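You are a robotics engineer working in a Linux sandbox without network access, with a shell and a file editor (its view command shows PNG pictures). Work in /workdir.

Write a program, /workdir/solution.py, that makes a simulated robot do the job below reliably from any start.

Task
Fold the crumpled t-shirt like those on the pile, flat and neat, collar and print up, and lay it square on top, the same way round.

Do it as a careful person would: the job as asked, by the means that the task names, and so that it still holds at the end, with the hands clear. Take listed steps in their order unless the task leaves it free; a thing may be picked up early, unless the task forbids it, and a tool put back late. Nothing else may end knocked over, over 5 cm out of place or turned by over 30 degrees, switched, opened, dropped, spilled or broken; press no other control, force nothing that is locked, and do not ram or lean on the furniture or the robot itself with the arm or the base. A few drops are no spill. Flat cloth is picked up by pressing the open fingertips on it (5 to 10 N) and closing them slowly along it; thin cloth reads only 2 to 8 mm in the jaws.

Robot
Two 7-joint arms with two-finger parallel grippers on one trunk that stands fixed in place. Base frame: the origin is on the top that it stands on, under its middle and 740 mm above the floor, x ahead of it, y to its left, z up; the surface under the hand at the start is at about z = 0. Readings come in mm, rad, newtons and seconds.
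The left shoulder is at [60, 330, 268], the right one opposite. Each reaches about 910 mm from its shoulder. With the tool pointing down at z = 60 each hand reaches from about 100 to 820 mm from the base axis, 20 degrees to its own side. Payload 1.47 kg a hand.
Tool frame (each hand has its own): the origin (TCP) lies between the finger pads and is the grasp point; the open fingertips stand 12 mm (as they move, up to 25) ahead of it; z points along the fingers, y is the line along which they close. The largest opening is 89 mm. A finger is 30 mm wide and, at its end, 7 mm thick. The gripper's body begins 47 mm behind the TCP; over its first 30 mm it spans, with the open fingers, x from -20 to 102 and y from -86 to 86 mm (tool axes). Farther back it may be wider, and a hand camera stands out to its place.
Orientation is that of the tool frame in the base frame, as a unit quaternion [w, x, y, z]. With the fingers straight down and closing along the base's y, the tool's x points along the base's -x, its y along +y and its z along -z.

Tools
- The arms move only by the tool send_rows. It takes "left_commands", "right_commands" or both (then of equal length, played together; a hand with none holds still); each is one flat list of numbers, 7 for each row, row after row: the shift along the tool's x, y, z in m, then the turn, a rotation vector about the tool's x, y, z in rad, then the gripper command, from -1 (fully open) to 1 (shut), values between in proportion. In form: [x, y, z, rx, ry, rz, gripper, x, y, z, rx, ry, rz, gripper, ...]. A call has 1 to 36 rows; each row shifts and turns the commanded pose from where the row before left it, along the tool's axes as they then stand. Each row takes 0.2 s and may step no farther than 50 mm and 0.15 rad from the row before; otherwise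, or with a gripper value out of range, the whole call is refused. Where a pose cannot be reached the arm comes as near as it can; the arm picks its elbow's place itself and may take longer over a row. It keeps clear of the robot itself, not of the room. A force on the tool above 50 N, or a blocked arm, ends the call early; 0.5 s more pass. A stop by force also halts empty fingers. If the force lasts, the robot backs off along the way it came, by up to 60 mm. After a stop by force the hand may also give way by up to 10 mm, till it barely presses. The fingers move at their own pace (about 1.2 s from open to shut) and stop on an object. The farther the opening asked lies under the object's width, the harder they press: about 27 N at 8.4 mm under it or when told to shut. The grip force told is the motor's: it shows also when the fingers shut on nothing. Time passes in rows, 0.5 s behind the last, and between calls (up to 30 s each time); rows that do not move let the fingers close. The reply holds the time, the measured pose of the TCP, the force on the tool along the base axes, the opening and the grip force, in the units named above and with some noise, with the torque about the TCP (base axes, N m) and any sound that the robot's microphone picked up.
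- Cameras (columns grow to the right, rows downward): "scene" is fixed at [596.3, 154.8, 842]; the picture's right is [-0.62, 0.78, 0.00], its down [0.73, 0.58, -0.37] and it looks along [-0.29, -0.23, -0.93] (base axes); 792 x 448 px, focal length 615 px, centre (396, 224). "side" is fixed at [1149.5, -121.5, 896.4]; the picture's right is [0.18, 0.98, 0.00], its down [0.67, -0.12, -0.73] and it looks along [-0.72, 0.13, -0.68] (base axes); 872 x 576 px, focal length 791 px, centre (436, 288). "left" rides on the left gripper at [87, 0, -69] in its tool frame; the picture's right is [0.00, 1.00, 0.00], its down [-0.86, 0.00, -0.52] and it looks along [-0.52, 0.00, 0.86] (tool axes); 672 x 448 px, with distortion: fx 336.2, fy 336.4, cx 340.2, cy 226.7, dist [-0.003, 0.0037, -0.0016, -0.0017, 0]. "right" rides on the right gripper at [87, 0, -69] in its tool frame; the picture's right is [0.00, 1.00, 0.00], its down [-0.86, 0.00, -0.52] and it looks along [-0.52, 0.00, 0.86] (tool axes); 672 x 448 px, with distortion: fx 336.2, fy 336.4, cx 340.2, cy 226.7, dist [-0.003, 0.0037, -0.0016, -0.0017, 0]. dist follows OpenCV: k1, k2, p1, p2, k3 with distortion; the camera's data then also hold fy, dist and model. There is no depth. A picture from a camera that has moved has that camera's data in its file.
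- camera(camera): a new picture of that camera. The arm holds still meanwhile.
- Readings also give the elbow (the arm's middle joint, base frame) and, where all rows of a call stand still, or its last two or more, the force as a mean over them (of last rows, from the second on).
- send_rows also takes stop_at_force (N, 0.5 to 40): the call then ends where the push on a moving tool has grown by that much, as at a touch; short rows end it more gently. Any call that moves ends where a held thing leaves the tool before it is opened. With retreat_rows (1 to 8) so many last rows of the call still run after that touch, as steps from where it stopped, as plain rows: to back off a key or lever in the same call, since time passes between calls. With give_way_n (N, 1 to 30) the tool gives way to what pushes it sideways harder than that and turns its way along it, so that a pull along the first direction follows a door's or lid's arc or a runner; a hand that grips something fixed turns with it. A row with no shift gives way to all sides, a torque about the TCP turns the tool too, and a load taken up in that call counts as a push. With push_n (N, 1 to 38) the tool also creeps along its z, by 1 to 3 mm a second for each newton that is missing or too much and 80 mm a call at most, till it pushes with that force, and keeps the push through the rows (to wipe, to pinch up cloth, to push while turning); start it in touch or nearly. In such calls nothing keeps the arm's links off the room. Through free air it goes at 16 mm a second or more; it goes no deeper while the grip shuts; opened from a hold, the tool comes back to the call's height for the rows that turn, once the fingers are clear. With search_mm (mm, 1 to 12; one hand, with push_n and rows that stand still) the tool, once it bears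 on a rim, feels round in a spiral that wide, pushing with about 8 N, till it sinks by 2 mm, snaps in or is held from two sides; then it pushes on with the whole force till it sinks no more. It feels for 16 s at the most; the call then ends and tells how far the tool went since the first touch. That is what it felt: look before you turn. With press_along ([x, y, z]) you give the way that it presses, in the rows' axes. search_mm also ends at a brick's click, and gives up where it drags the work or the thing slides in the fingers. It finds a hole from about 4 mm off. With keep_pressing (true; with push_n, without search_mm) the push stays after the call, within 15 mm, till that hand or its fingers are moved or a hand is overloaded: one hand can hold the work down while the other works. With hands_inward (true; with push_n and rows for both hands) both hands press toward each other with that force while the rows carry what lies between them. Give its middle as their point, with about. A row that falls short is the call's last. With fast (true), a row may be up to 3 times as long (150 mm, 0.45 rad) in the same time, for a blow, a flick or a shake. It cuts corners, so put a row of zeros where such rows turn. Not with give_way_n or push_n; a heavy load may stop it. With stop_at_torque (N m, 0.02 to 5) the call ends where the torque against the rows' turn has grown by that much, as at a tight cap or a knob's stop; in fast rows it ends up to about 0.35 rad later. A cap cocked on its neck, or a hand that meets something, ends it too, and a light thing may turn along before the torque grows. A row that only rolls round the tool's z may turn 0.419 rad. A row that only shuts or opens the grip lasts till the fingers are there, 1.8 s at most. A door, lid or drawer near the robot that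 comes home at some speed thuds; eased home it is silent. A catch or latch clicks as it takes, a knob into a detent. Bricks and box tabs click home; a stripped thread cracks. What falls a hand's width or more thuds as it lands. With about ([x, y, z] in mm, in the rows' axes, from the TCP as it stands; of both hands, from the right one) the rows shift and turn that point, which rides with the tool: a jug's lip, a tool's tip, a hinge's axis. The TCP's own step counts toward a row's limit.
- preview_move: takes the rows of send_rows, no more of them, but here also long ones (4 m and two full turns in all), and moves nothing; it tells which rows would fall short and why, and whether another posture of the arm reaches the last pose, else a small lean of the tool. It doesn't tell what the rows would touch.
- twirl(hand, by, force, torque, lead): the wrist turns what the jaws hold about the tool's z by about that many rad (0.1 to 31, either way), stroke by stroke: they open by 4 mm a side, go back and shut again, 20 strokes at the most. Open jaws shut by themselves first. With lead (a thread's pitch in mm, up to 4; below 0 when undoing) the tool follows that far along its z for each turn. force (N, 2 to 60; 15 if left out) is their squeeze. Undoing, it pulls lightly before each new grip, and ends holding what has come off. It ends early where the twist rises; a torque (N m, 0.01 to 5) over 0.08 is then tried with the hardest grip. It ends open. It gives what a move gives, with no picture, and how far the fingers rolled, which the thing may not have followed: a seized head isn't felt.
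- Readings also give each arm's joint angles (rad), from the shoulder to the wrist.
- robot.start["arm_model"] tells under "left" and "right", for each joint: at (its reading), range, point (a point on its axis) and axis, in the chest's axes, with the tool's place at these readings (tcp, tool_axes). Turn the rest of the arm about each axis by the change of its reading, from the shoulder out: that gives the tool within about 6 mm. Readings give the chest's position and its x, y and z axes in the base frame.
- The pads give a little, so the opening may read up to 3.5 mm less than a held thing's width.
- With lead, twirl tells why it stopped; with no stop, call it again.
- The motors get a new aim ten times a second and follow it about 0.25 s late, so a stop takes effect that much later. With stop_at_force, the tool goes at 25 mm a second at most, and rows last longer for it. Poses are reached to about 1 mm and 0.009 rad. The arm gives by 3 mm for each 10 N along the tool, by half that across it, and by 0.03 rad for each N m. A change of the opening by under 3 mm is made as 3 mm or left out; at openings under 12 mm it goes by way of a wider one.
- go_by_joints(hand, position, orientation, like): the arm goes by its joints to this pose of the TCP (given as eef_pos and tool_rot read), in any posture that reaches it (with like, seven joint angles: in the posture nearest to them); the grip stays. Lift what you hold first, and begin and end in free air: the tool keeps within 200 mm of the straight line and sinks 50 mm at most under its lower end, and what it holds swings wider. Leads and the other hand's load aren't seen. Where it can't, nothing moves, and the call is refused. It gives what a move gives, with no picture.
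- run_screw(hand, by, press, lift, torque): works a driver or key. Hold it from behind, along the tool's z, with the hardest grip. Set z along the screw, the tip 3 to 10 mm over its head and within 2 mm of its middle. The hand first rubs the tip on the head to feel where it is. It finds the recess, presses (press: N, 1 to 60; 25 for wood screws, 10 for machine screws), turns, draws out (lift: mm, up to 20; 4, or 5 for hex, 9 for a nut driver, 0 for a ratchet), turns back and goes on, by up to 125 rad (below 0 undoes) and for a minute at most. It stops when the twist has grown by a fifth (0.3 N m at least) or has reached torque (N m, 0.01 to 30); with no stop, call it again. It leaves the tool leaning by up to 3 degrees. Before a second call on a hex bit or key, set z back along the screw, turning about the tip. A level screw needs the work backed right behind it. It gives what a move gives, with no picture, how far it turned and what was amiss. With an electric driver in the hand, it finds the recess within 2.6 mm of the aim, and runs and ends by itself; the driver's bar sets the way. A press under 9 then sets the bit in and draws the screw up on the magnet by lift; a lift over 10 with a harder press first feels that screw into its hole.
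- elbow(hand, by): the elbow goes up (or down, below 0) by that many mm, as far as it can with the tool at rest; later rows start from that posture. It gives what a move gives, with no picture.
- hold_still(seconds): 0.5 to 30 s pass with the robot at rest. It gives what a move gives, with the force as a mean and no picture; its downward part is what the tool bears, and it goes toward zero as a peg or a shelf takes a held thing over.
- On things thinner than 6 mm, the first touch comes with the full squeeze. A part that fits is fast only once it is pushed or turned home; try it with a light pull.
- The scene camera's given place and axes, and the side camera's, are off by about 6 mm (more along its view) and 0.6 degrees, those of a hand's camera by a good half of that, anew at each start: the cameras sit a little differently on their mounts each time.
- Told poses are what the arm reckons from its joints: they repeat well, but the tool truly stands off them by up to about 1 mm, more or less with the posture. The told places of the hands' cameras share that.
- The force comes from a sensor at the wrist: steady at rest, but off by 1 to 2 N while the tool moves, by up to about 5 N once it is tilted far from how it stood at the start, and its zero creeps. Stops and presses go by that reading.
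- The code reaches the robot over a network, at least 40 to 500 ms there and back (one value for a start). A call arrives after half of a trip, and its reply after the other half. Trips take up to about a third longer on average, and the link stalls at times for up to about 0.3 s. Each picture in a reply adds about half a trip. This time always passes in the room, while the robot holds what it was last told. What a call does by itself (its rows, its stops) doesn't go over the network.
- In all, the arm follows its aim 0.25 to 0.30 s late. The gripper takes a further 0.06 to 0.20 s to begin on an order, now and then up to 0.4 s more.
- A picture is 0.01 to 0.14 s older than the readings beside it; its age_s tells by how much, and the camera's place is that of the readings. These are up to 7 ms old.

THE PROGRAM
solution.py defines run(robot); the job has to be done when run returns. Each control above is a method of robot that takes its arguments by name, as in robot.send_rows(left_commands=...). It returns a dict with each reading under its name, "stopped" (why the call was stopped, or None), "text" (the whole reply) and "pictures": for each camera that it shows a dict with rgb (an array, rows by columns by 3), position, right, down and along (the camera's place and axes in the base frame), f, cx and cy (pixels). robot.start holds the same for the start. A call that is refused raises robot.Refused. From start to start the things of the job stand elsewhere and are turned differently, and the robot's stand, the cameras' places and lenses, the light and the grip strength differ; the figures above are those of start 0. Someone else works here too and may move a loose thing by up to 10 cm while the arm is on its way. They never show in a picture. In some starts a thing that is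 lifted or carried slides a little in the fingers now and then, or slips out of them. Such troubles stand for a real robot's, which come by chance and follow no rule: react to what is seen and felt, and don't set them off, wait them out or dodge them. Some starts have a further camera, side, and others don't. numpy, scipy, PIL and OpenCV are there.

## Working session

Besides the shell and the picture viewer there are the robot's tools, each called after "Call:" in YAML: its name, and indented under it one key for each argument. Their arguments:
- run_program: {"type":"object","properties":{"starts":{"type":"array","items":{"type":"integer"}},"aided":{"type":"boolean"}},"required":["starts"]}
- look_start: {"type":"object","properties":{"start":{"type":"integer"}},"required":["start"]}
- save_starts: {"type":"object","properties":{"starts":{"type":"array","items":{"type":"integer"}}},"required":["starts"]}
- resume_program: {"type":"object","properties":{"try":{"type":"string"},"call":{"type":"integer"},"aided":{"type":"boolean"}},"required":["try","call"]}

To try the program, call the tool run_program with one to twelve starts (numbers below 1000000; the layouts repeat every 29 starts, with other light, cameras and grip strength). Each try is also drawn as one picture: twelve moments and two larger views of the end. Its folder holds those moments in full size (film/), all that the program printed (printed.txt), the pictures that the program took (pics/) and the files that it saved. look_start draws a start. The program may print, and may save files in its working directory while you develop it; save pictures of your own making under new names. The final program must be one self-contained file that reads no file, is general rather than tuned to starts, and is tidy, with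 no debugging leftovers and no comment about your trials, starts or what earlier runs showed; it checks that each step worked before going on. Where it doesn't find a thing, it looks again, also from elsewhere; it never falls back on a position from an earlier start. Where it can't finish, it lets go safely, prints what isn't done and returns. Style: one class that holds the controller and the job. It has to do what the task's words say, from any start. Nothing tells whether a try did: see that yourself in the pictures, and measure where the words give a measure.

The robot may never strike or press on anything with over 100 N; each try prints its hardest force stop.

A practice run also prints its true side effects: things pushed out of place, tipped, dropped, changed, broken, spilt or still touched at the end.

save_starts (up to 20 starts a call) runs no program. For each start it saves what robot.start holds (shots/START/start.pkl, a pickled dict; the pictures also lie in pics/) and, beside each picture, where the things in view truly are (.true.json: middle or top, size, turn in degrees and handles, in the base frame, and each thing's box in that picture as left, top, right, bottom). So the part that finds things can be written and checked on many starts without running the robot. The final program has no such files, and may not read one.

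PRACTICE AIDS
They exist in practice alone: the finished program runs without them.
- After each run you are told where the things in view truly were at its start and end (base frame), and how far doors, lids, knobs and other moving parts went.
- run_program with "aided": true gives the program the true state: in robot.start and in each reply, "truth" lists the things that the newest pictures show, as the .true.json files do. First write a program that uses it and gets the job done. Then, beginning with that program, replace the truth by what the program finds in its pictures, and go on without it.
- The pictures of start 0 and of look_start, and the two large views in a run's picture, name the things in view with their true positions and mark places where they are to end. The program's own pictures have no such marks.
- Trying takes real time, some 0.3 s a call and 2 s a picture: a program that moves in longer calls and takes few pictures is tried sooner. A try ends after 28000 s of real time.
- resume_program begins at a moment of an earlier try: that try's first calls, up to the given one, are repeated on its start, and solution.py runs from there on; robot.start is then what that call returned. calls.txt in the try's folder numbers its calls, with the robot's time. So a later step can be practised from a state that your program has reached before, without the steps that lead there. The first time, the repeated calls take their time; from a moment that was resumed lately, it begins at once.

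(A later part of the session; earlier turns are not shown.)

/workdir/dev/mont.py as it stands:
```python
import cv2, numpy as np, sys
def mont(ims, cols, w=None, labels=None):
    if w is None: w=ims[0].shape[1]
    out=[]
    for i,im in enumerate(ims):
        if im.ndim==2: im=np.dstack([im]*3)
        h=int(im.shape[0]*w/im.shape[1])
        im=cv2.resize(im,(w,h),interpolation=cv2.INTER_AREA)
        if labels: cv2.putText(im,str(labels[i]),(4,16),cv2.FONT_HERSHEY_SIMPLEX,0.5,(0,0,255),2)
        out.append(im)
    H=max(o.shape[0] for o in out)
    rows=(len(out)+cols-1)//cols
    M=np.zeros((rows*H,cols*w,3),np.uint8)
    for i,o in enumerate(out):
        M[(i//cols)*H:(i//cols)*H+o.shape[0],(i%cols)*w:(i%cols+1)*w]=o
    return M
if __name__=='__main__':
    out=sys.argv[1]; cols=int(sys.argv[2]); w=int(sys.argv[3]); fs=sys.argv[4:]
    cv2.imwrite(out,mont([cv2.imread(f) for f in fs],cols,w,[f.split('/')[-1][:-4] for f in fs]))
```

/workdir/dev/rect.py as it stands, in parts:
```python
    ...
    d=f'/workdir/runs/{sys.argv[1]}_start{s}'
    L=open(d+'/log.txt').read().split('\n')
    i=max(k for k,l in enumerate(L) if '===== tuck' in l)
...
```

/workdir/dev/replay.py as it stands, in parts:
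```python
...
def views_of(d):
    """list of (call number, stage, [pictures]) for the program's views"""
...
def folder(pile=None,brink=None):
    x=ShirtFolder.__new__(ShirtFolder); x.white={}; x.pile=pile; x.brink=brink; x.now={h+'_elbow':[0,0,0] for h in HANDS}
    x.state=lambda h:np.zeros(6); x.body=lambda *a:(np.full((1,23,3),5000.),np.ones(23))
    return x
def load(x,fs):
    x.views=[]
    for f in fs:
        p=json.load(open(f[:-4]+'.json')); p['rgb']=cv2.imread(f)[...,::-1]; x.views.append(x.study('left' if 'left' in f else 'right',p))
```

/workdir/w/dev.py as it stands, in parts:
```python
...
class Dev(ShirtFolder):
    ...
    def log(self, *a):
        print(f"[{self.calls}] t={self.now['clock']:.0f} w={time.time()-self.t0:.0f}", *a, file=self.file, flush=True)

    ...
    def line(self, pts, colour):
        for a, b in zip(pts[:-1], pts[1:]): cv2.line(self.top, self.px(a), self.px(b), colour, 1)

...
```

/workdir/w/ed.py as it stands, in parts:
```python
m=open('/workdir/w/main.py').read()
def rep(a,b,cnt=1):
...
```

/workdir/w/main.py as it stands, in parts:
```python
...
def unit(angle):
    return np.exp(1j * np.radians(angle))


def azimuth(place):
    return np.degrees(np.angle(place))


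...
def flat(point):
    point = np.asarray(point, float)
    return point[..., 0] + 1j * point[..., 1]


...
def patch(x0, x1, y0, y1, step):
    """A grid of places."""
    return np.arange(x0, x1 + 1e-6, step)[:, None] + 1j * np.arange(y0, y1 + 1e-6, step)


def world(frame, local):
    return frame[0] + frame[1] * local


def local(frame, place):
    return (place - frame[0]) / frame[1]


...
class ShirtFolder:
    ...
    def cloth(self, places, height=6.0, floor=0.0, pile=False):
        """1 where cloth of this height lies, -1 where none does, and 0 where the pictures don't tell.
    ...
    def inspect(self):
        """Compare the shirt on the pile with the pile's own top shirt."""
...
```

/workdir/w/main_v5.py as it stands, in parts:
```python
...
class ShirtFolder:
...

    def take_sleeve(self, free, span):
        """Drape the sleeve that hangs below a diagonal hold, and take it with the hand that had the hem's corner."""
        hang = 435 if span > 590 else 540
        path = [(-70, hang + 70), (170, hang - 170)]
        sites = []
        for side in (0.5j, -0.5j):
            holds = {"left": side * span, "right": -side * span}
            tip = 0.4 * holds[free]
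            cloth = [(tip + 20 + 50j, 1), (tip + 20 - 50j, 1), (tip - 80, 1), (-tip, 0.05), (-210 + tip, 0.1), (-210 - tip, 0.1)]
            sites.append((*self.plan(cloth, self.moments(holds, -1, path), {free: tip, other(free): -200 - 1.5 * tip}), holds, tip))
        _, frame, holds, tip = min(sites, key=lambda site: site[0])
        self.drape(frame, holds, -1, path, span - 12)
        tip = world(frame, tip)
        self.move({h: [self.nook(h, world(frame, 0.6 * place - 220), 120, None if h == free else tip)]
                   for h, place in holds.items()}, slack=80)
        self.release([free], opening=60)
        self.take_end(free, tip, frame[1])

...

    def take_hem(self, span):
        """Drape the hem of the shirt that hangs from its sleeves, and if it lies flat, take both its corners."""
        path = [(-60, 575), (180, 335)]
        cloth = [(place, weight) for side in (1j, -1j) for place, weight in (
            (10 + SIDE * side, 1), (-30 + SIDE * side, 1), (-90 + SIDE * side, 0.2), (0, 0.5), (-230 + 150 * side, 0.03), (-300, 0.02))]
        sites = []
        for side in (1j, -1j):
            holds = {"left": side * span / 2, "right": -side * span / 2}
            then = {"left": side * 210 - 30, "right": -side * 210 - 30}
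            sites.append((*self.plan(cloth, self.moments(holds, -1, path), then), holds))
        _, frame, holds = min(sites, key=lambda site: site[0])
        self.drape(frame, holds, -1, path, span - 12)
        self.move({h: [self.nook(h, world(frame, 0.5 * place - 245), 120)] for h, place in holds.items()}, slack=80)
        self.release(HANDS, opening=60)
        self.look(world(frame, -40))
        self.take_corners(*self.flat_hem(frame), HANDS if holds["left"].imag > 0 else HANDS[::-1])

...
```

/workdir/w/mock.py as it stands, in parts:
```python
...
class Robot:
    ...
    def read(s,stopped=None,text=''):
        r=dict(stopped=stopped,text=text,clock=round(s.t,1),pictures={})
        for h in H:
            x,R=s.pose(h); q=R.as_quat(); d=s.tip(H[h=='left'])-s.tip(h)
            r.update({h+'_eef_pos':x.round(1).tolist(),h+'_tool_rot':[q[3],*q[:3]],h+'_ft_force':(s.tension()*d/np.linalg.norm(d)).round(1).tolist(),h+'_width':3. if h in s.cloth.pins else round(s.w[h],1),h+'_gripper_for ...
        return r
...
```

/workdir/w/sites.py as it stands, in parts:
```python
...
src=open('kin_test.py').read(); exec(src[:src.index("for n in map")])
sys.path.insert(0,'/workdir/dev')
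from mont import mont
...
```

View /tmp/b.png

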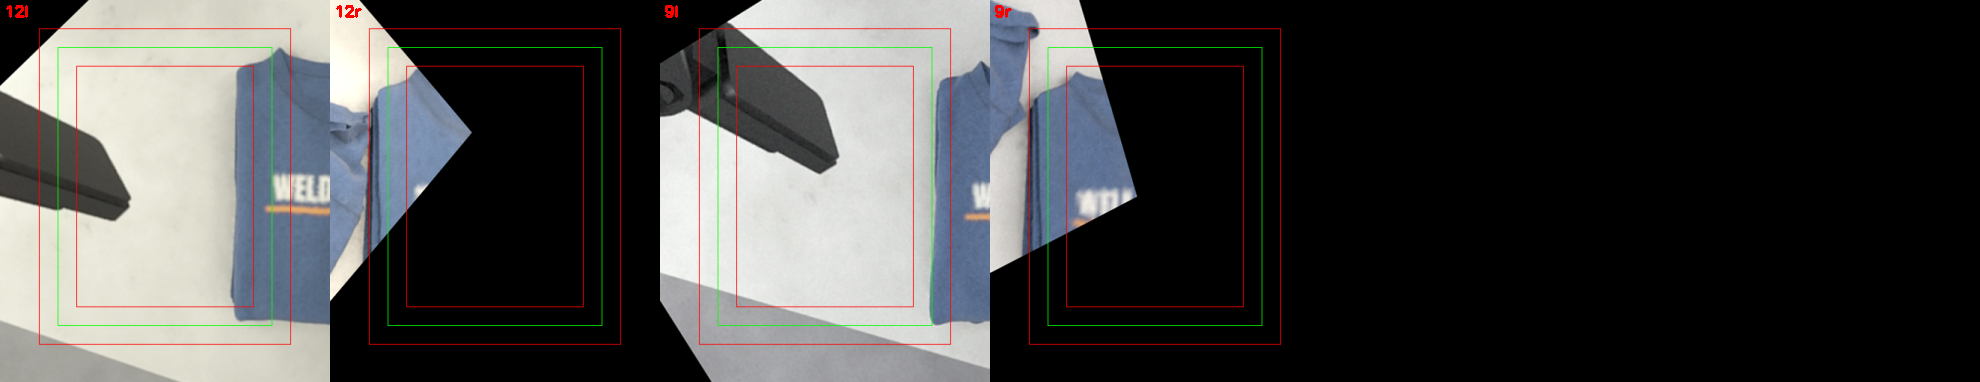

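View /tmp/a.png

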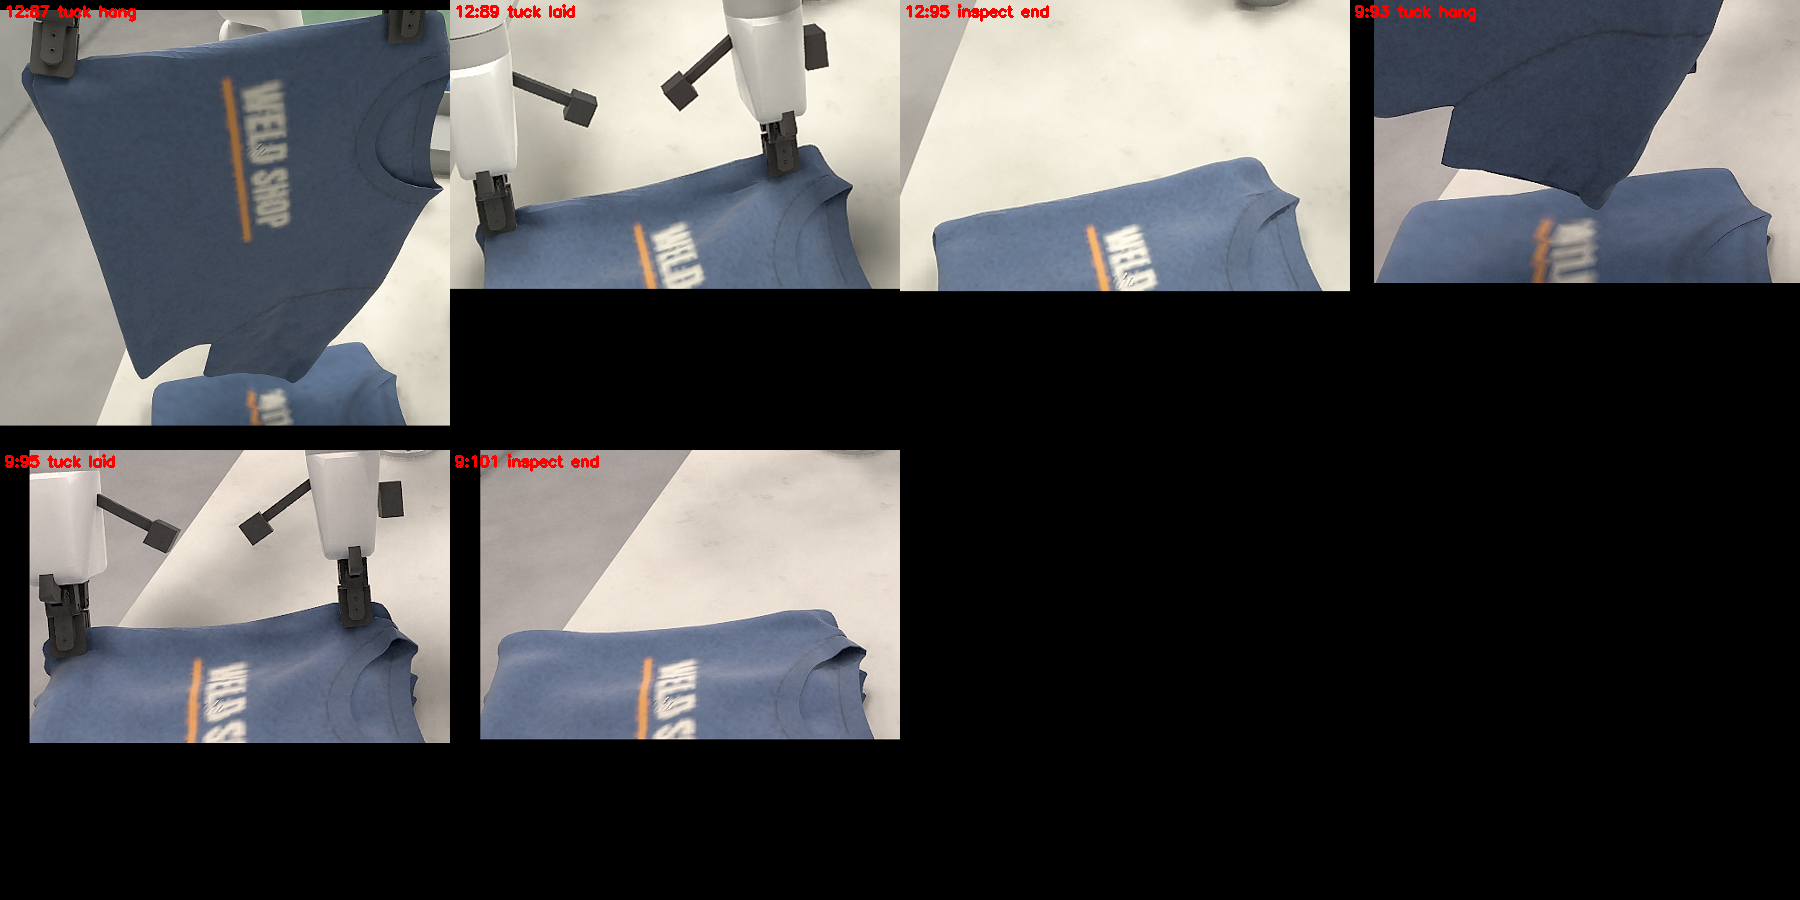

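```bash
cd /workdir; ls runs/021_start12 runs/021_start12/film; python3 - <<'P'
import glob,cv2,sys
sys.path.insert(0,'dev')
from mont import mont
ims=[];labs=[]
for s in (12,9):
    for f in sorted(glob.glob(f'runs/021_start{s}/v*inspect.jpg'))+sorted(glob.glob(f'runs/021_start{s}/pics/*_left.png'))[-1:]+sorted(glob.glob(f'runs/021_start{s}/film/*'))[-2:]:
        ims.append(cv2.imread(f)); labs.append(f'{s} '+f.split('/')[-1])
cv2.imwrite('/tmp/a.png',mont(ims,4,490,labs))
P
```

```text
runs/021_start12:
calls.txt
film
film.png
log.txt
pics
plans.pkl
printed.txt
solution.py
v004_survey.jpg
v007_take_lobe.jpg
v014_take_lowest.jpg
v026_take_below.jpg
v038_take_below.jpg
v043_take_below.jpg
v053_lay_out.jpg
v059_halve.jpg
v070_draw_pile.jpg
v077_draw_pile.jpg
v081_tuck.jpg
v094_inspect.jpg
v098_return_pile.jpg
v106_return_pile.jpg

runs/021_start12/film:
00_0s.png
01_24s.png
02_36s.png
03_63s.png
04_82s.png
05_99s.png
06_114s.png
07_142s.png
08_168s.png
09_203s.png
10_231s.png
11_274s.png
```

```bash
cd /workdir; cat > dev/hems.py <<'P'
"""collect the views after a drape from two holds: frame, cloth map in the frame, truth"""
import sys,glob,re,json,pickle,numpy as np
sys.path.insert(0,'/workdir/dev'); from replay import *
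out=[]
for d in sorted(glob.glob('/workdir/runs/01[78]_*')+glob.glob('/workdir/runs/02[0-9]_*')):
    try: V=views_of(d); plans=pickle.load(open(d+'/plans.pkl','rb'))
    except Exception as e: print(d,repr(e)[:80]); continue
    L=open(d+'/log.txt').read().split('\n'); x=folder()
    load(x,V[0][2])
    num=lambda l:int(l[1:l.index(']')]) if l.startswith('[') else -1
    pl=[num(l) for l in L if '   PLAN' in l]
    for n,stage,fs in V:
        if stage not in ('take_hem','take_below','take_sleeve'): continue
        ks=[k for k,c in enumerate(pl) if c<=n][-2:]
        p=min((plans[k] for k in ks),key=lambda p:p[-1][0]); frame=p[-1][1]
        x.pile,x.brink=p[1],p[2]; load(x,fs)
        G=patch(-400,250,-450,450,2.0); C=x.cloth(world(frame,G))
        l=[l for l in L if ' truth ' in l and num(l)<=n]
        if not l: continue
        l=l[-1]; T=np.array(json.loads(l[l.index('[['):l.index(']]')+2]))
        span=[float(l.split()[-1]) for l in L if ' STRETCH' in l and num(l)<=n][-1]
        out.append(dict(run=d.split('/')[-1].replace('_start','/'),n=n,stage=stage,cams=len(fs),C=C.astype('f2'),T=local(frame,flat(T)),z=T[:,2],span=span,frame=frame,pile=x.pile,brink=x.brink,fs=fs,fs0=V[0][2]))
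pickle.dump(out,open('/tmp/hems.pkl','wb')); print(len(out))
for o in out:
    H=o['T'][:2]
    if abs(H[0]-H[1])>330 and o['z'][:2].max()<25: print(o['run'],o['n'],o['stage'],o['cams'],round(o['span']),np.round(H),round(abs(H[0]-H[1])))
P
time python3 dev/hems.py
```

```text
/workdir/runs/017_start0 AssertionError(('/workdir/runs/017_start0', 13, 12))
/workdir/runs/017_start12 AssertionError(('/workdir/runs/017_start12', 9, 8))
/workdir/runs/017_start8 AssertionError(('/workdir/runs/017_start8', 11, 10))
/workdir/runs/018_start23 AssertionError(('/workdir/runs/018_start23', 12, 11))
/workdir/runs/020_start19 AssertionError(('/workdir/runs/020_start19', 11, 10))
/workdir/runs/020_start2 AssertionError(('/workdir/runs/020_start2', 13, 12))
/workdir/runs/020_start9 AssertionError(('/workdir/runs/020_start9', 12, 11))
/workdir/runs/021_start1 AssertionError(('/workdir/runs/021_start1', 16, 15))
/workdir/runs/021_start9 AssertionError(('/workdir/runs/021_start9', 17, 15))
159
017/1 38 take_hem 1 632 [  25.-228.j -147.+206.j] 467
017/14 38 take_hem 1 663 [  73.-241.j -105.+165.j] 443
017/14 44 take_hem 2 663 [  73.-241.j -105.+165.j] 443
017/17 38 take_hem 1 614 [  79.+240.j -135.-166.j] 459
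017/17 58 take_sleeve 1 619 [24.+217.j 74.-234.j] 454
017/2 38 take_hem 1 656 [  44.-244.j -127.+154.j] 433
017/2 44 take_hem 2 656 [  45.-244.j -127.+154.j] 433
017/3 38 take_hem 1 647 [  58.-247.j -122.+172.j] 456
017/3 44 take_hem 2 647 [  58.-247.j -122.+172.j] 456
017/4 38 take_hem 1 656 [  65.-252.j -104.+175.j] 459
017/4 44 take_hem 2 656 [  65.-252.j -104.+175.j] 459
017/5 38 take_hem 1 632 [  93.-230.j -132.+174.j] 463
017/5 58 take_sleeve 1 643 [51.-226.j 41.+227.j] 453
017/6 38 take_hem 1 624 [111.-262.j -78.+156.j] 459
017/6 44 take_hem 2 624 [111.-262.j -78.+156.j] 459
018/0 39 take_hem 2 632 [ 11.+214.j -37.-215.j] 432
018/10 39 take_hem 2 594 [43.-215.j 27.+232.j] 447
018/12 39 take_hem 2 631 [ 35.-217.j -70.+228.j] 457
018/14 39 take_hem 2 666 [  1.-222.j -31.+233.j] 456
018/17 39 take_hem 2 608 [  3.+220.j -47.-230.j] 453
018/21 39 take_hem 2 655 [-27.-230.j -35.+226.j] 457
018/3 39 take_hem 2 651 [ -8.-217.j -46.+221.j] 440
018/4 39 take_hem 2 658 [-7.-224.j -8.+218.j] 442
018/5 39 take_hem 2 633 [ 36.-204.j -56.+246.j] 460
018/6 59 take_sleeve 1 550 [ -59. +85.j -174.-326.j] 426
018/6 62 take_sleeve 1 550 [-109.+185.j -147.-247.j] 433
018/8 27 take_hem 2 579 [-120.-342.j  -95. +83.j] 426
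020/0 39 take_hem 2 636 [-15.-223.j -15.+220.j] 442
020/10 49 take_hem 2 597 [48.-203.j 18.+244.j] 448
020/12 49 take_hem 2 600 [ 80.-208.j -51.+228.j] 455
020/14 26 take_sleeve 1 564 [-192.+296.j  -81. -93.j] 404
020/14 38 take_sleeve 1 366 [-128.+153.j -113.-202.j] 355
020/17 39 take_hem 2 611 [ -2.+223.j -34.-239.j] 463
020/23 39 take_hem 2 615 [ 36.+210.j -29.-235.j] 449
020/5 49 take_hem 2 624 [ 31.-211.j -58.+231.j] 451
021/11 61 take_below 1 545 [  9.-225.j -21.+229.j] 455
021/11 97 take_below 1 561 [ 6.+184.j 42.-235.j] 420
021/11 102 take_below 2 561 [ 6.+184.j 42.-235.j] 420
021/12 38 take_below 1 630 [-4.-256.j -9.+195.j] 451
021/12 43 take_below 2 630 [-4.-256.j -9.+195.j] 451
021/13 41 take_below 1 632 [ 11.+227.j -20.-235.j] 463
021/13 46 take_below 2 632 [ 11.+227.j -20.-235.j] 463
021/13 110 take_below 1 574 [41.+268.j 22.-189.j] 457
021/13 115 take_below 2 574 [41.+268.j 22.-189.j] 457
021/14 26 take_below 1 552 [-116.-327.j  -70. +96.j] 425
021/14 96 take_below 1 479 [ 48.+298.j 121.-123.j] 428
021/14 101 take_below 2 479 [ 48.+298.j 121.-122.j] 426
021/18 78 take_below 1 514 [ -20.-211.j -105.+230.j] 449
021/18 83 take_below 2 514 [ -20.-211.j -105.+230.j] 449
021/20 38 take_below 1 574 [21.-115.j 12.+260.j] 375
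021/20 43 take_below 2 574 [21.-115.j 12.+260.j] 375
021/27 80 take_below 1 669 [  4.+239.j -20.-214.j] 453
021/27 85 take_below 2 669 [  4.+239.j -20.-214.j] 453
021/27 115 take_below 1 568 [-31.+195.j -91.-238.j] 437
021/27 118 take_below 1 568 [  1.+322.j -81.-107.j] 436
021/5 65 take_below 1 528 [-102.-199.j  -54.+249.j] 451
021/5 70 take_below 2 528 [-102.-199.j  -55.+248.j] 450
021/7 38 take_below 1 635 [18.-228.j 15.+205.j] 432
021/7 74 take_below 1 614 [ 43.+208.j -34.-228.j] 443
021/7 77 take_below 1 614 [ 43.+208.j -34.-228.j] 443
real	0m37.299s
user	0m32.774s
sys	0m3.986s
```

```bash
cd /workdir; cp /tmp/a.png /tmp/c.png; python3 - <<'P'
import pickle,cv2,numpy as np,sys
sys.path.insert(0,'dev')
from mont import mont
O=[o for o in pickle.load(open('/tmp/hems.pkl','rb')) if not o['run'].startswith('017') and o['stage']!='take_sleeve']
ims=[];labs=[]
for o in O:
    C=o['C'].astype('f')[::-1,::-1]; im=np.dstack([(128-127*C).astype('uint8')]*3).copy()
    px=lambda p:(int((450-p.imag)/2),int((250-p.real)/2))
    cv2.line(im,px(450j),px(-450j),(0,200,0),1)
    for p,c in zip(o['T'],((0,0,255),(0,0,255),(255,100,0),(255,100,0))): cv2.circle(im,px(p),7,c,-1)
    ims.append(im); labs.append(f"{o['run']}:{o['n']} c{o['cams']} {o['span']:.0f}")
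print(len(ims)); cv2.imwrite('/tmp/a.png',mont(ims,11,180,labs))
P
```

```text
99
```

View /tmp/c.png

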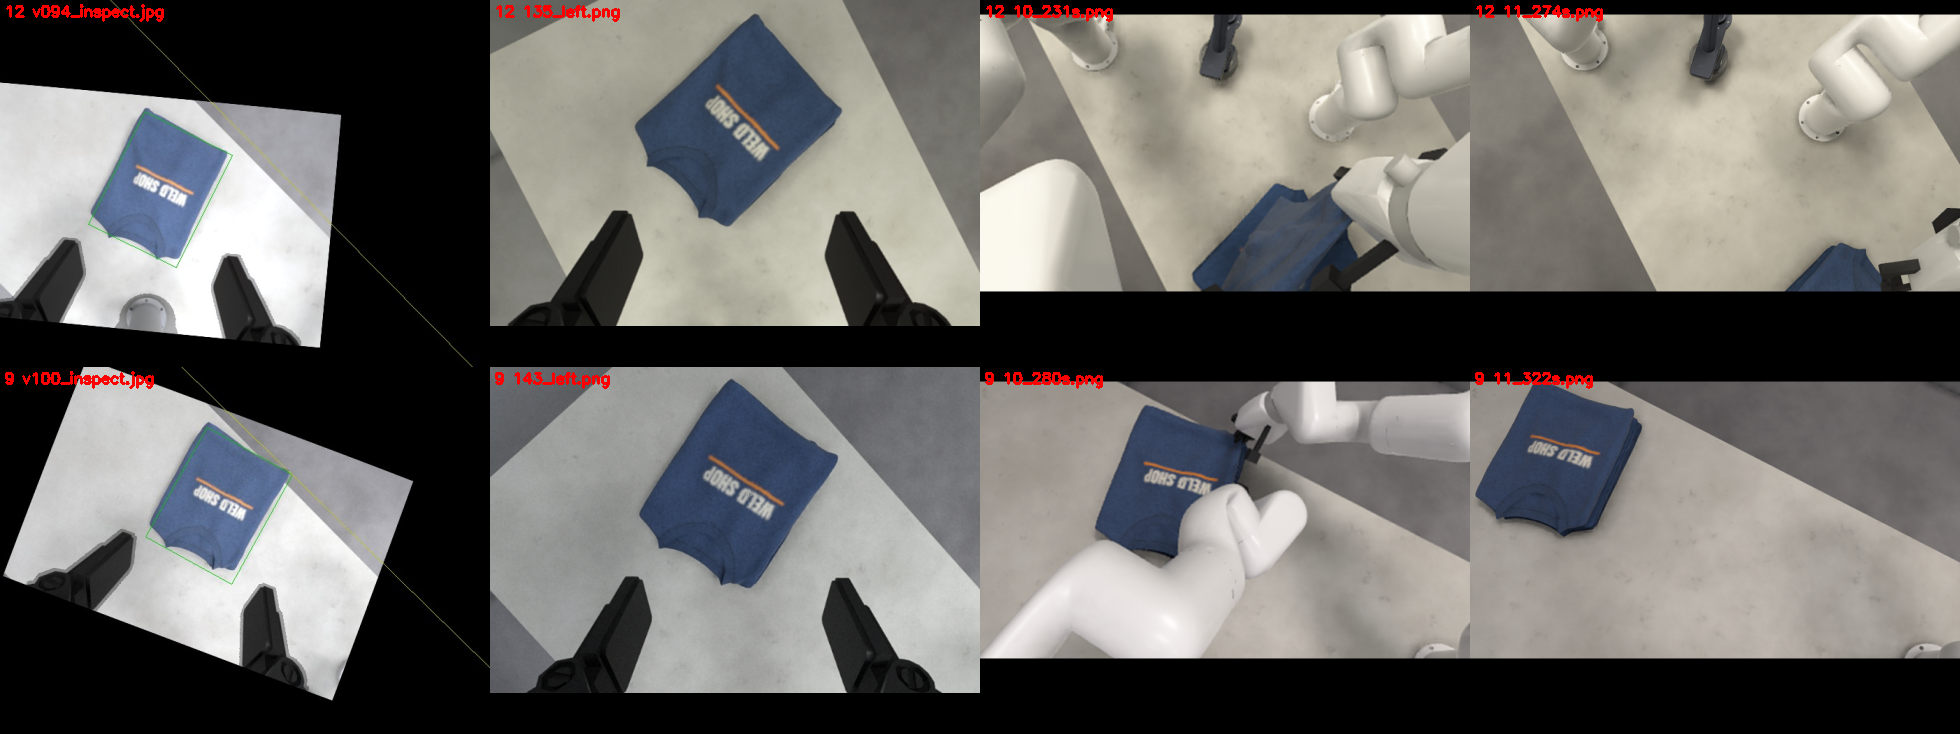

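View /tmp/a.png

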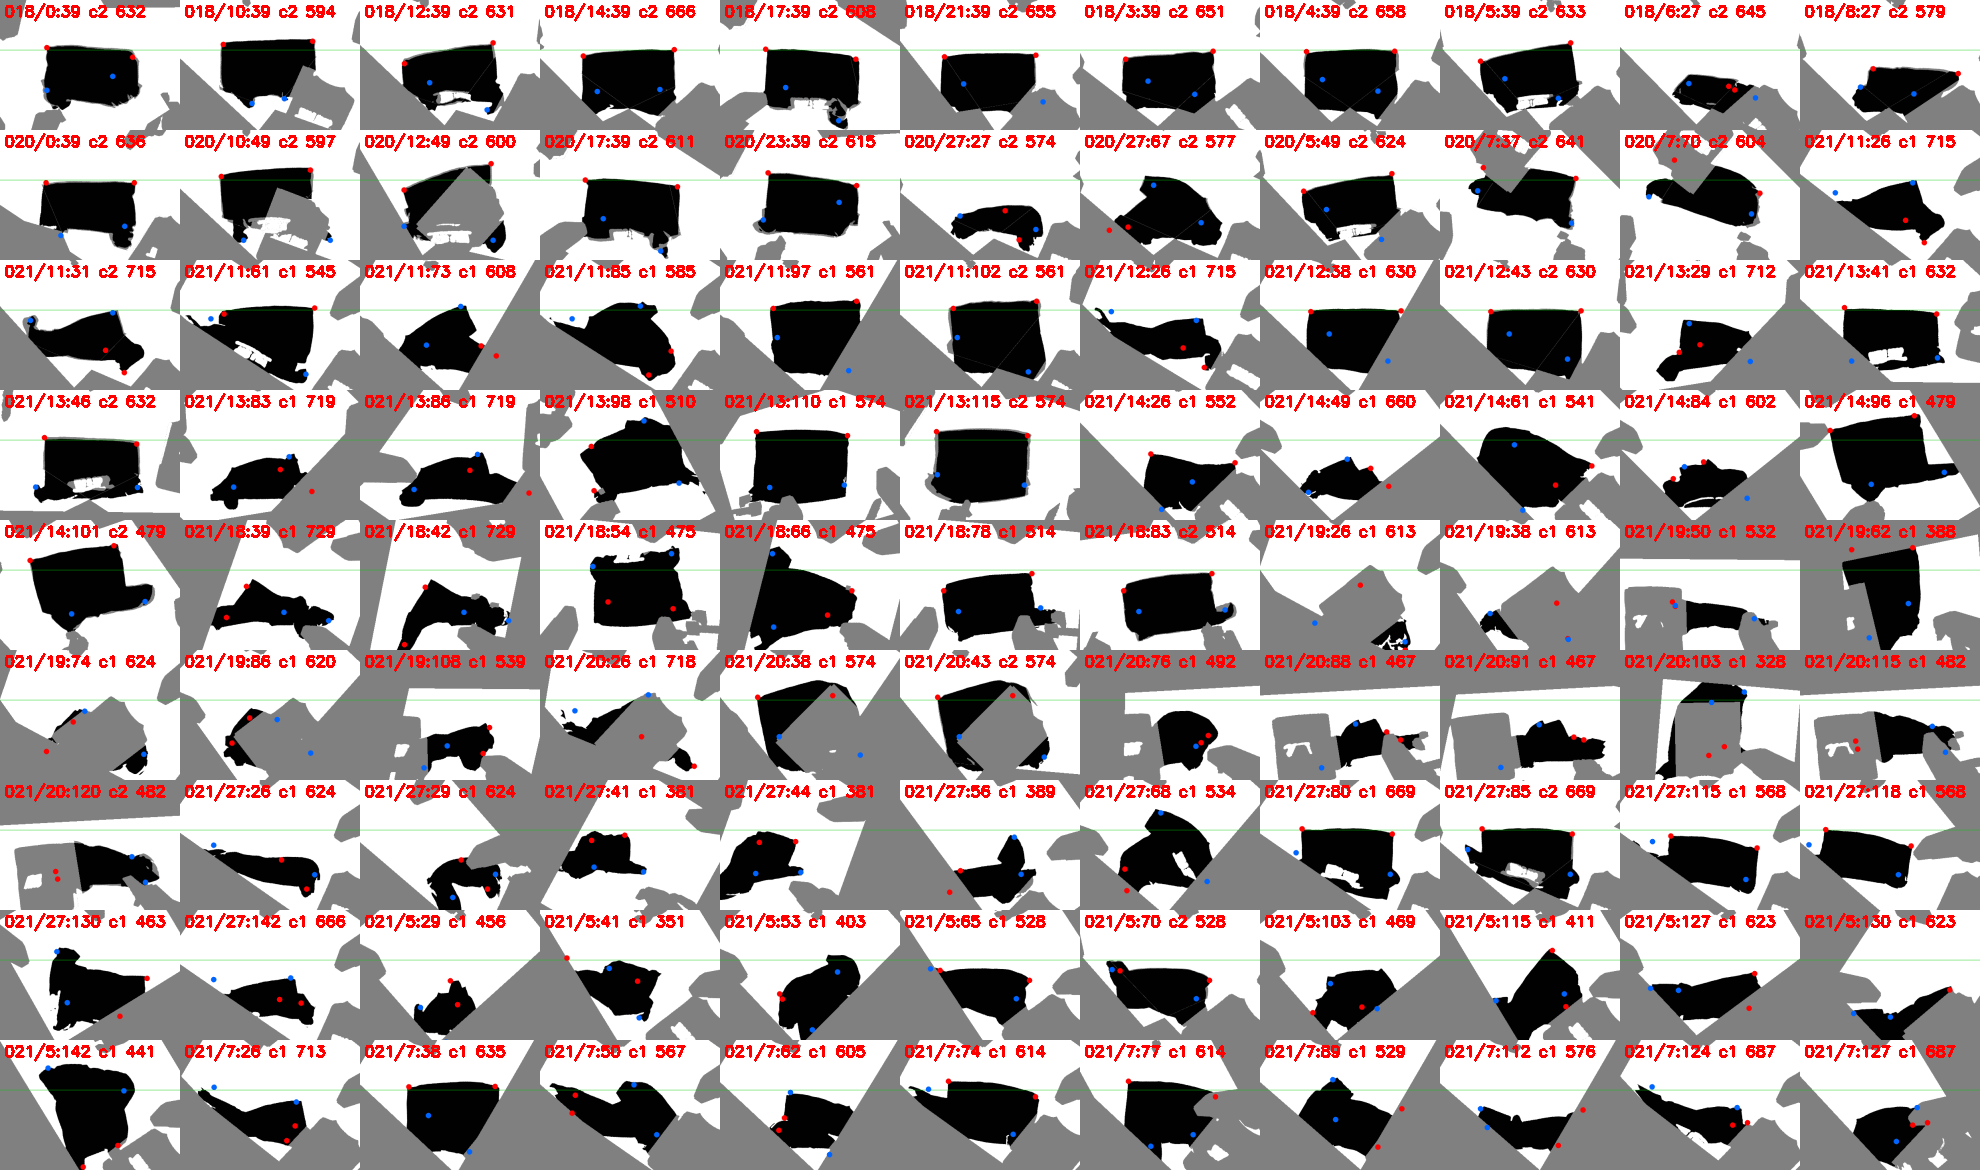

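```bash
cd /workdir; cat > /tmp/tm.py <<'P'
import pickle,sys,numpy as np,cv2
sys.path.insert(0,'/workdir/w'); sys.path.insert(0,'/workdir/dev'); from main import *
from mont import mont
O=[o for o in pickle.load(open('/tmp/hems.pkl','rb')) if o['stage']!='take_sleeve']
def cloth(o,p): return ndimage.map_coordinates(o['C'].astype('f'),[(p.real+400)/2,(p.imag+450)/2],order=1)
t=np.linspace(-1,1,13); bow=20*(1-t**2)
M_=float(sys.argv[1]) if len(sys.argv)>1 else 15
inner=np.r_[bow-M_+200j*t,[-40+195j,-40-195j,-65+190j,-65-190j],-60+150j*t[::3]]
outer=np.r_[bow+M_+230j*t,[-5+252j,-5-252j,-30+255j,-30-255j]]
R=[]
for o in O:
    origins,ways=(g.ravel() for g in np.meshgrid(patch(-110,110,-130,130,7.0),unit(np.arange(-24,25,3))))
    sc=np.concatenate([cloth(o,world((origins[:,None],ways[:,None]),inner)),-cloth(o,world((origins[:,None],ways[:,None]),outer))],1)
    s=sc.mean(1); k=np.flatnonzero(s>s.max()-0.01); fr=(origins[k].mean(),unit(azimuth(ways[k].mean())))
    H=o['T'][:2]; pos=abs(H[0]-H[1])>400 and o['z'][:2].max()<25
    Hl=local(fr,H); Hl=Hl[np.argsort(-Hl.imag)]
    R.append((s.max(),(sc[s.argmax()]<-0.3).sum(),pos,o['run'],o['n'],o['cams'],round(o['span']),np.round(fr[0]),round(azimuth(fr[1])),np.round(Hl)))
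for r in sorted(R,key=lambda r:-r[0])[:85]: print('%.2f'%r[0],*r[1:])
P
python3 /tmp/tm.py 14
```

```text
1.00 0 True 017/14 38 1 663 (-18-35j) 23 [-1.+219.j  4.-225.j]
1.00 0 True 017/14 44 2 663 (-18-33j) 23 [-3.+217.j  4.-227.j]
1.00 0 True 017/17 38 1 614 (-21+38j) -24 [  9.+225.j -21.-233.j]
1.00 0 True 017/2 38 1 656 (-44-44j) 23 [1.+215.j 3.-218.j]
1.00 0 True 017/2 44 2 656 (-43-46j) 23 [1.+216.j 4.-217.j]
1.00 0 True 017/3 38 1 647 (-34-35j) 23 [-1.+225.j  2.-231.j]
1.00 0 True 017/3 44 2 647 (-39-34j) 23 [3.+222.j 6.-234.j]
1.00 0 True 017/4 38 1 656 (-23-48j) 22 [10.+237.j  3.-222.j]
1.00 0 True 017/4 44 2 656 (-24-45j) 22 [8.+234.j 5.-225.j]
1.00 0 True 017/6 38 1 624 (19-57j) 24 [-3.+235.j  2.-225.j]
1.00 0 True 017/6 44 2 624 (16-53j) 24 [-2.+229.j  3.-230.j]
1.00 0 True 018/10 39 2 594 (37+10j) 2 [-3.+222.j -2.-225.j]
1.00 0 True 018/12 39 2 631 (-14+13j) 10 [-18.+221.j   8.-235.j]
1.00 0 True 018/14 39 2 666 (-18+8j) 3 [-2.+226.j  7.-230.j]
1.00 0 True 018/17 39 2 608 (-21-18j) -6 [ 0.+239.j -4.-214.j]
1.00 0 True 018/21 39 2 655 (-30+7j) 2 [ 1.+219.j -4.-238.j]
1.00 0 True 018/4 39 2 658 (-14-6j) 1 [12.+224.j  2.-218.j]
1.00 0 True 018/5 39 2 633 (-17+23j) 12 [8.+227.j 5.-233.j]
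1.00 0 True 020/0 39 2 636 (-26+3j) 0 [11.+217.j 11.-226.j]
1.00 0 True 020/10 49 2 597 (41+21j) 4 [-7.+224.j -9.-224.j]
1.00 0 True 020/17 39 2 611 (-17-14j) -4 [-3.+237.j -0.-225.j]
1.00 0 True 020/23 39 2 615 (-0-19j) -8 [2.+231.j 4.-218.j]
1.00 0 True 020/5 49 2 624 (-19+14j) 11 [2.+221.j 7.-230.j]
1.00 0 True 021/11 61 1 545 (3+20j) 2 [-15.+210.j  -4.-245.j]
1.00 0 True 021/11 97 1 561 (27-22j) 4 [-5.+207.j -1.-213.j]
1.00 0 True 021/11 102 2 561 (24-18j) 4 [-2.+203.j  2.-217.j]
1.00 0 True 021/12 38 1 630 (-7+1j) 3 [  9.+194.j -10.-257.j]
1.00 0 True 021/12 43 2 630 (-13-22j) 0 [5.+217.j 8.-235.j]
1.00 0 True 021/13 41 1 632 (-13-6j) -3 [13.+233.j  3.-230.j]
1.00 0 True 021/13 110 1 574 (35+41j) -1 [  3.+226.j -10.-230.j]
1.00 0 True 021/13 115 2 574 (36+36j) -1 [  1.+231.j -12.-225.j]
1.00 0 True 021/14 101 2 479 (85+84j) 10 [ 2.+218.j -2.-209.j]
1.00 0 True 021/18 78 1 514 (-48+15j) 8 [-25.+221.j  -5.-228.j]
1.00 0 True 021/18 83 2 514 (-46+14j) 8 [-27.+223.j  -7.-226.j]
1.00 0 True 021/27 80 1 669 (-9+14j) -2 [ 7.+225.j -5.-228.j]
1.00 0 True 021/27 85 2 669 (-7+14j) -1 [ 7.+225.j -7.-228.j]
1.00 0 True 021/27 115 1 568 (-64-24j) -9 [-1.+221.j  6.-216.j]
1.00 0 False 021/5 142 1 441 (97+13j) -5 [-484. -19.j -363.-185.j]
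1.00 0 True 021/7 38 1 635 (20-3j) 2 [  4.+208.j -11.-224.j]
1.00 0 True 021/7 74 1 614 (12-18j) -8 [ -1.+227.j -17.-215.j]
1.00 0 True 018/8 27 2 579 (-110-102j) -3 [5.+186.j 3.-240.j]
1.00 0 True 018/0 39 2 632 (-2+0j) -3 [  2.+214.j -23.-217.j]
1.00 0 True 021/27 118 1 568 (-40+129j) -11 [3.+197.j 5.-239.j]
1.00 0 True 018/3 39 2 651 (-34+3j) 3 [ 1.+218.j 13.-221.j]
0.97 0 True 021/14 96 1 479 (86+73j) 9 [-3.+229.j  4.-199.j]
0.96 0 True 021/13 46 2 632 (-10-13j) -3 [8.+241.j 1.-222.j]
0.95 0 True 021/5 65 1 528 (-64+20j) -3 [ -1.+229.j -26.-222.j]
0.94 0 True 017/1 38 1 632 (-40-18j) 20 [-24.+247.j -11.-220.j]
0.94 1 False 021/14 61 1 541 (-25-85j) -24 [-167.-121.j   -5.-248.j]
0.94 0 False 021/20 43 2 574 (51+59j) 12 [  4.+205.j -65.-164.j]
0.94 0 True 020/12 49 2 600 (23+24j) 18 [ -8.+217.j -17.-238.j]
0.93 1 True 017/5 38 1 632 (-14-46j) 24 [-18.+249.j  23.-212.j]
0.92 0 False 021/20 38 1 574 (49+64j) 13 [  9.+200.j -67.-168.j]
0.92 0 True 021/7 77 1 614 (16+3j) -3 [ 16.+206.j -38.-234.j]
0.90 2 True 021/5 70 2 528 (-56+64j) 1 [  5.+185.j -50.-262.j]
0.89 2 False 021/13 98 1 510 (23+66j) 24 [-207.+216.j    0.+139.j]
0.87 2 False 021/5 53 1 403 (-75-32j) 24 [-13.+206.j -42.+205.j]
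0.87 0 False 021/20 120 2 482 (-110-95j) -12 [-152.+239.j -188.+222.j]
0.85 2 False 021/11 31 2 715 (-75+62j) 18 [-166. -96.j -300.-149.j]
0.84 3 False 021/27 130 1 463 (-68-42j) -8 [-199.-136.j    6.-246.j]
0.84 0 False 021/20 115 1 482 (-110-102j) -12 [-153.+247.j -189.+230.j]
0.83 3 False 017/6 89 1 417 (-110-22j) -9 [-62.-204.j -38.-228.j]
0.82 3 False 017/6 95 2 417 (-103-18j) -6 [-142.-121.j  -55.-229.j]
0.82 2 False 017/5 70 1 519 (-33+112j) 21 [-20.+163.j  13.+135.j]
0.81 3 False 021/18 54 1 475 (65-25j) 3 [-219.+145.j -270.-179.j]
0.79 3 False 021/18 66 1 475 (-41-19j) -18 [-156.-123.j   -3.-204.j]
0.79 4 False 017/1 70 1 630 (-75+73j) -21 [-211.+191.j -139. +93.j]
0.79 0 False 021/11 26 1 715 (-71+69j) 19 [-174. -97.j -309.-147.j]
0.79 4 False 021/5 127 1 623 (-110-32j) 12 [-164.-135.j   -0.-198.j]
0.77 0 False 021/13 29 1 712 (-96-69j) -14 [-167.+188.j -104. +97.j]
0.76 3 False 021/12 26 1 715 (-87+40j) 10 [-120. -87.j -235.-175.j]
0.75 0 False 021/7 62 1 605 (-68-81j) -15 [-192.+194.j -124.+182.j]
0.75 4 False 021/11 85 1 585 (-12+101j) 18 [-360. -90.j -281.-234.j]
0.75 4 False 020/27 67 2 577 (-52-79j) -24 [-339.+266.j -286.+187.j]
0.74 5 False 021/11 73 1 608 (-54+59j) 24 [-204.-146.j -280.-195.j]
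0.74 5 False 021/13 83 1 719 (-110+17j) 9 [ -51. -64.j -182.-202.j]
0.73 0 False 020/7 37 2 641 (20+76j) 9 [ 66.+149.j -60.-302.j]
0.73 5 False 021/27 68 1 534 (-47+87j) 24 [-184.+221.j  -80.+188.j]
0.72 4 True 021/14 26 1 552 (-110-98j) -6 [19.+198.j 18.-228.j]
0.72 4 False 021/7 89 1 529 (-68-7j) -15 [-178.-187.j   39.-252.j]
0.70 3 False 021/5 41 1 351 (-47+59j) 0 [ 56.+257.j -60. -97.j]
0.69 3 False 021/5 103 1 469 (-86-42j) 2 [-174.+233.j -153. -14.j]
0.69 4 False 021/13 86 1 719 (-110-18j) 12 [ -59. -72.j -232.-339.j]
0.68 2 False 021/7 26 1 713 (-103+40j) 14 [-177. -84.j -116.-143.j]
0.67 1 False 021/7 127 1 687 (-107-36j) 12 [-85. -63.j -90.-137.j]
```

```bash
cd /workdir; for b in 016 017 018 019 020 021; do for d in runs/${b}_start*; do grep "^\[" $d/log.txt | tail -1 | awk -v d=$d '{split($2,a,"="); split($3,b,"="); if (a[2]>0) printf "%s:%d/%.1f ", substr(d,15), a[2], b[2]/a[2]}'; done; echo " <- $b"; done
```

```text
0:86/1.0 13:74/1.0 17:79/1.1 23:66/1.0 25:71/1.0  <- 016
0:264/12.8 1:215/14.6 10:131/17.5 12:187/14.6 14:277/13.2 17:181/15.9 2:268/12.9 3:250/13.8 4:152/14.8 5:180/14.8 6:271/12.9 8:194/15.3  <- 017
0:262/12.4 10:236/14.0 12:254/13.2 14:236/13.0 17:237/13.0 21:265/12.2 23:245/13.2 3:252/13.0 4:237/14.2 5:239/13.8 6:234/14.3 8:221/12.6  <- 018
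0:45/2.9 12:27/3.6 14:45/1.5 17:21/3.7 21:44/1.5 23:40/1.6 27:22/4.2 9:46/3.1  <- 019
0:266/12.6 10:262/12.6 12:132/13.1 14:185/17.2 17:244/12.8 19:241/14.1 2:291/11.3 23:234/13.3 27:163/16.0 5:237/13.9 7:160/12.2 9:273/12.1  <- 020
1:335/14.9 11:337/14.3 12:274/11.0 13:336/13.4 14:337/13.9 18:338/13.3 19:336/15.0 20:340/14.3 27:336/14.6 5:336/14.7 7:339/14.4 9:322/10.1  <- 021
```

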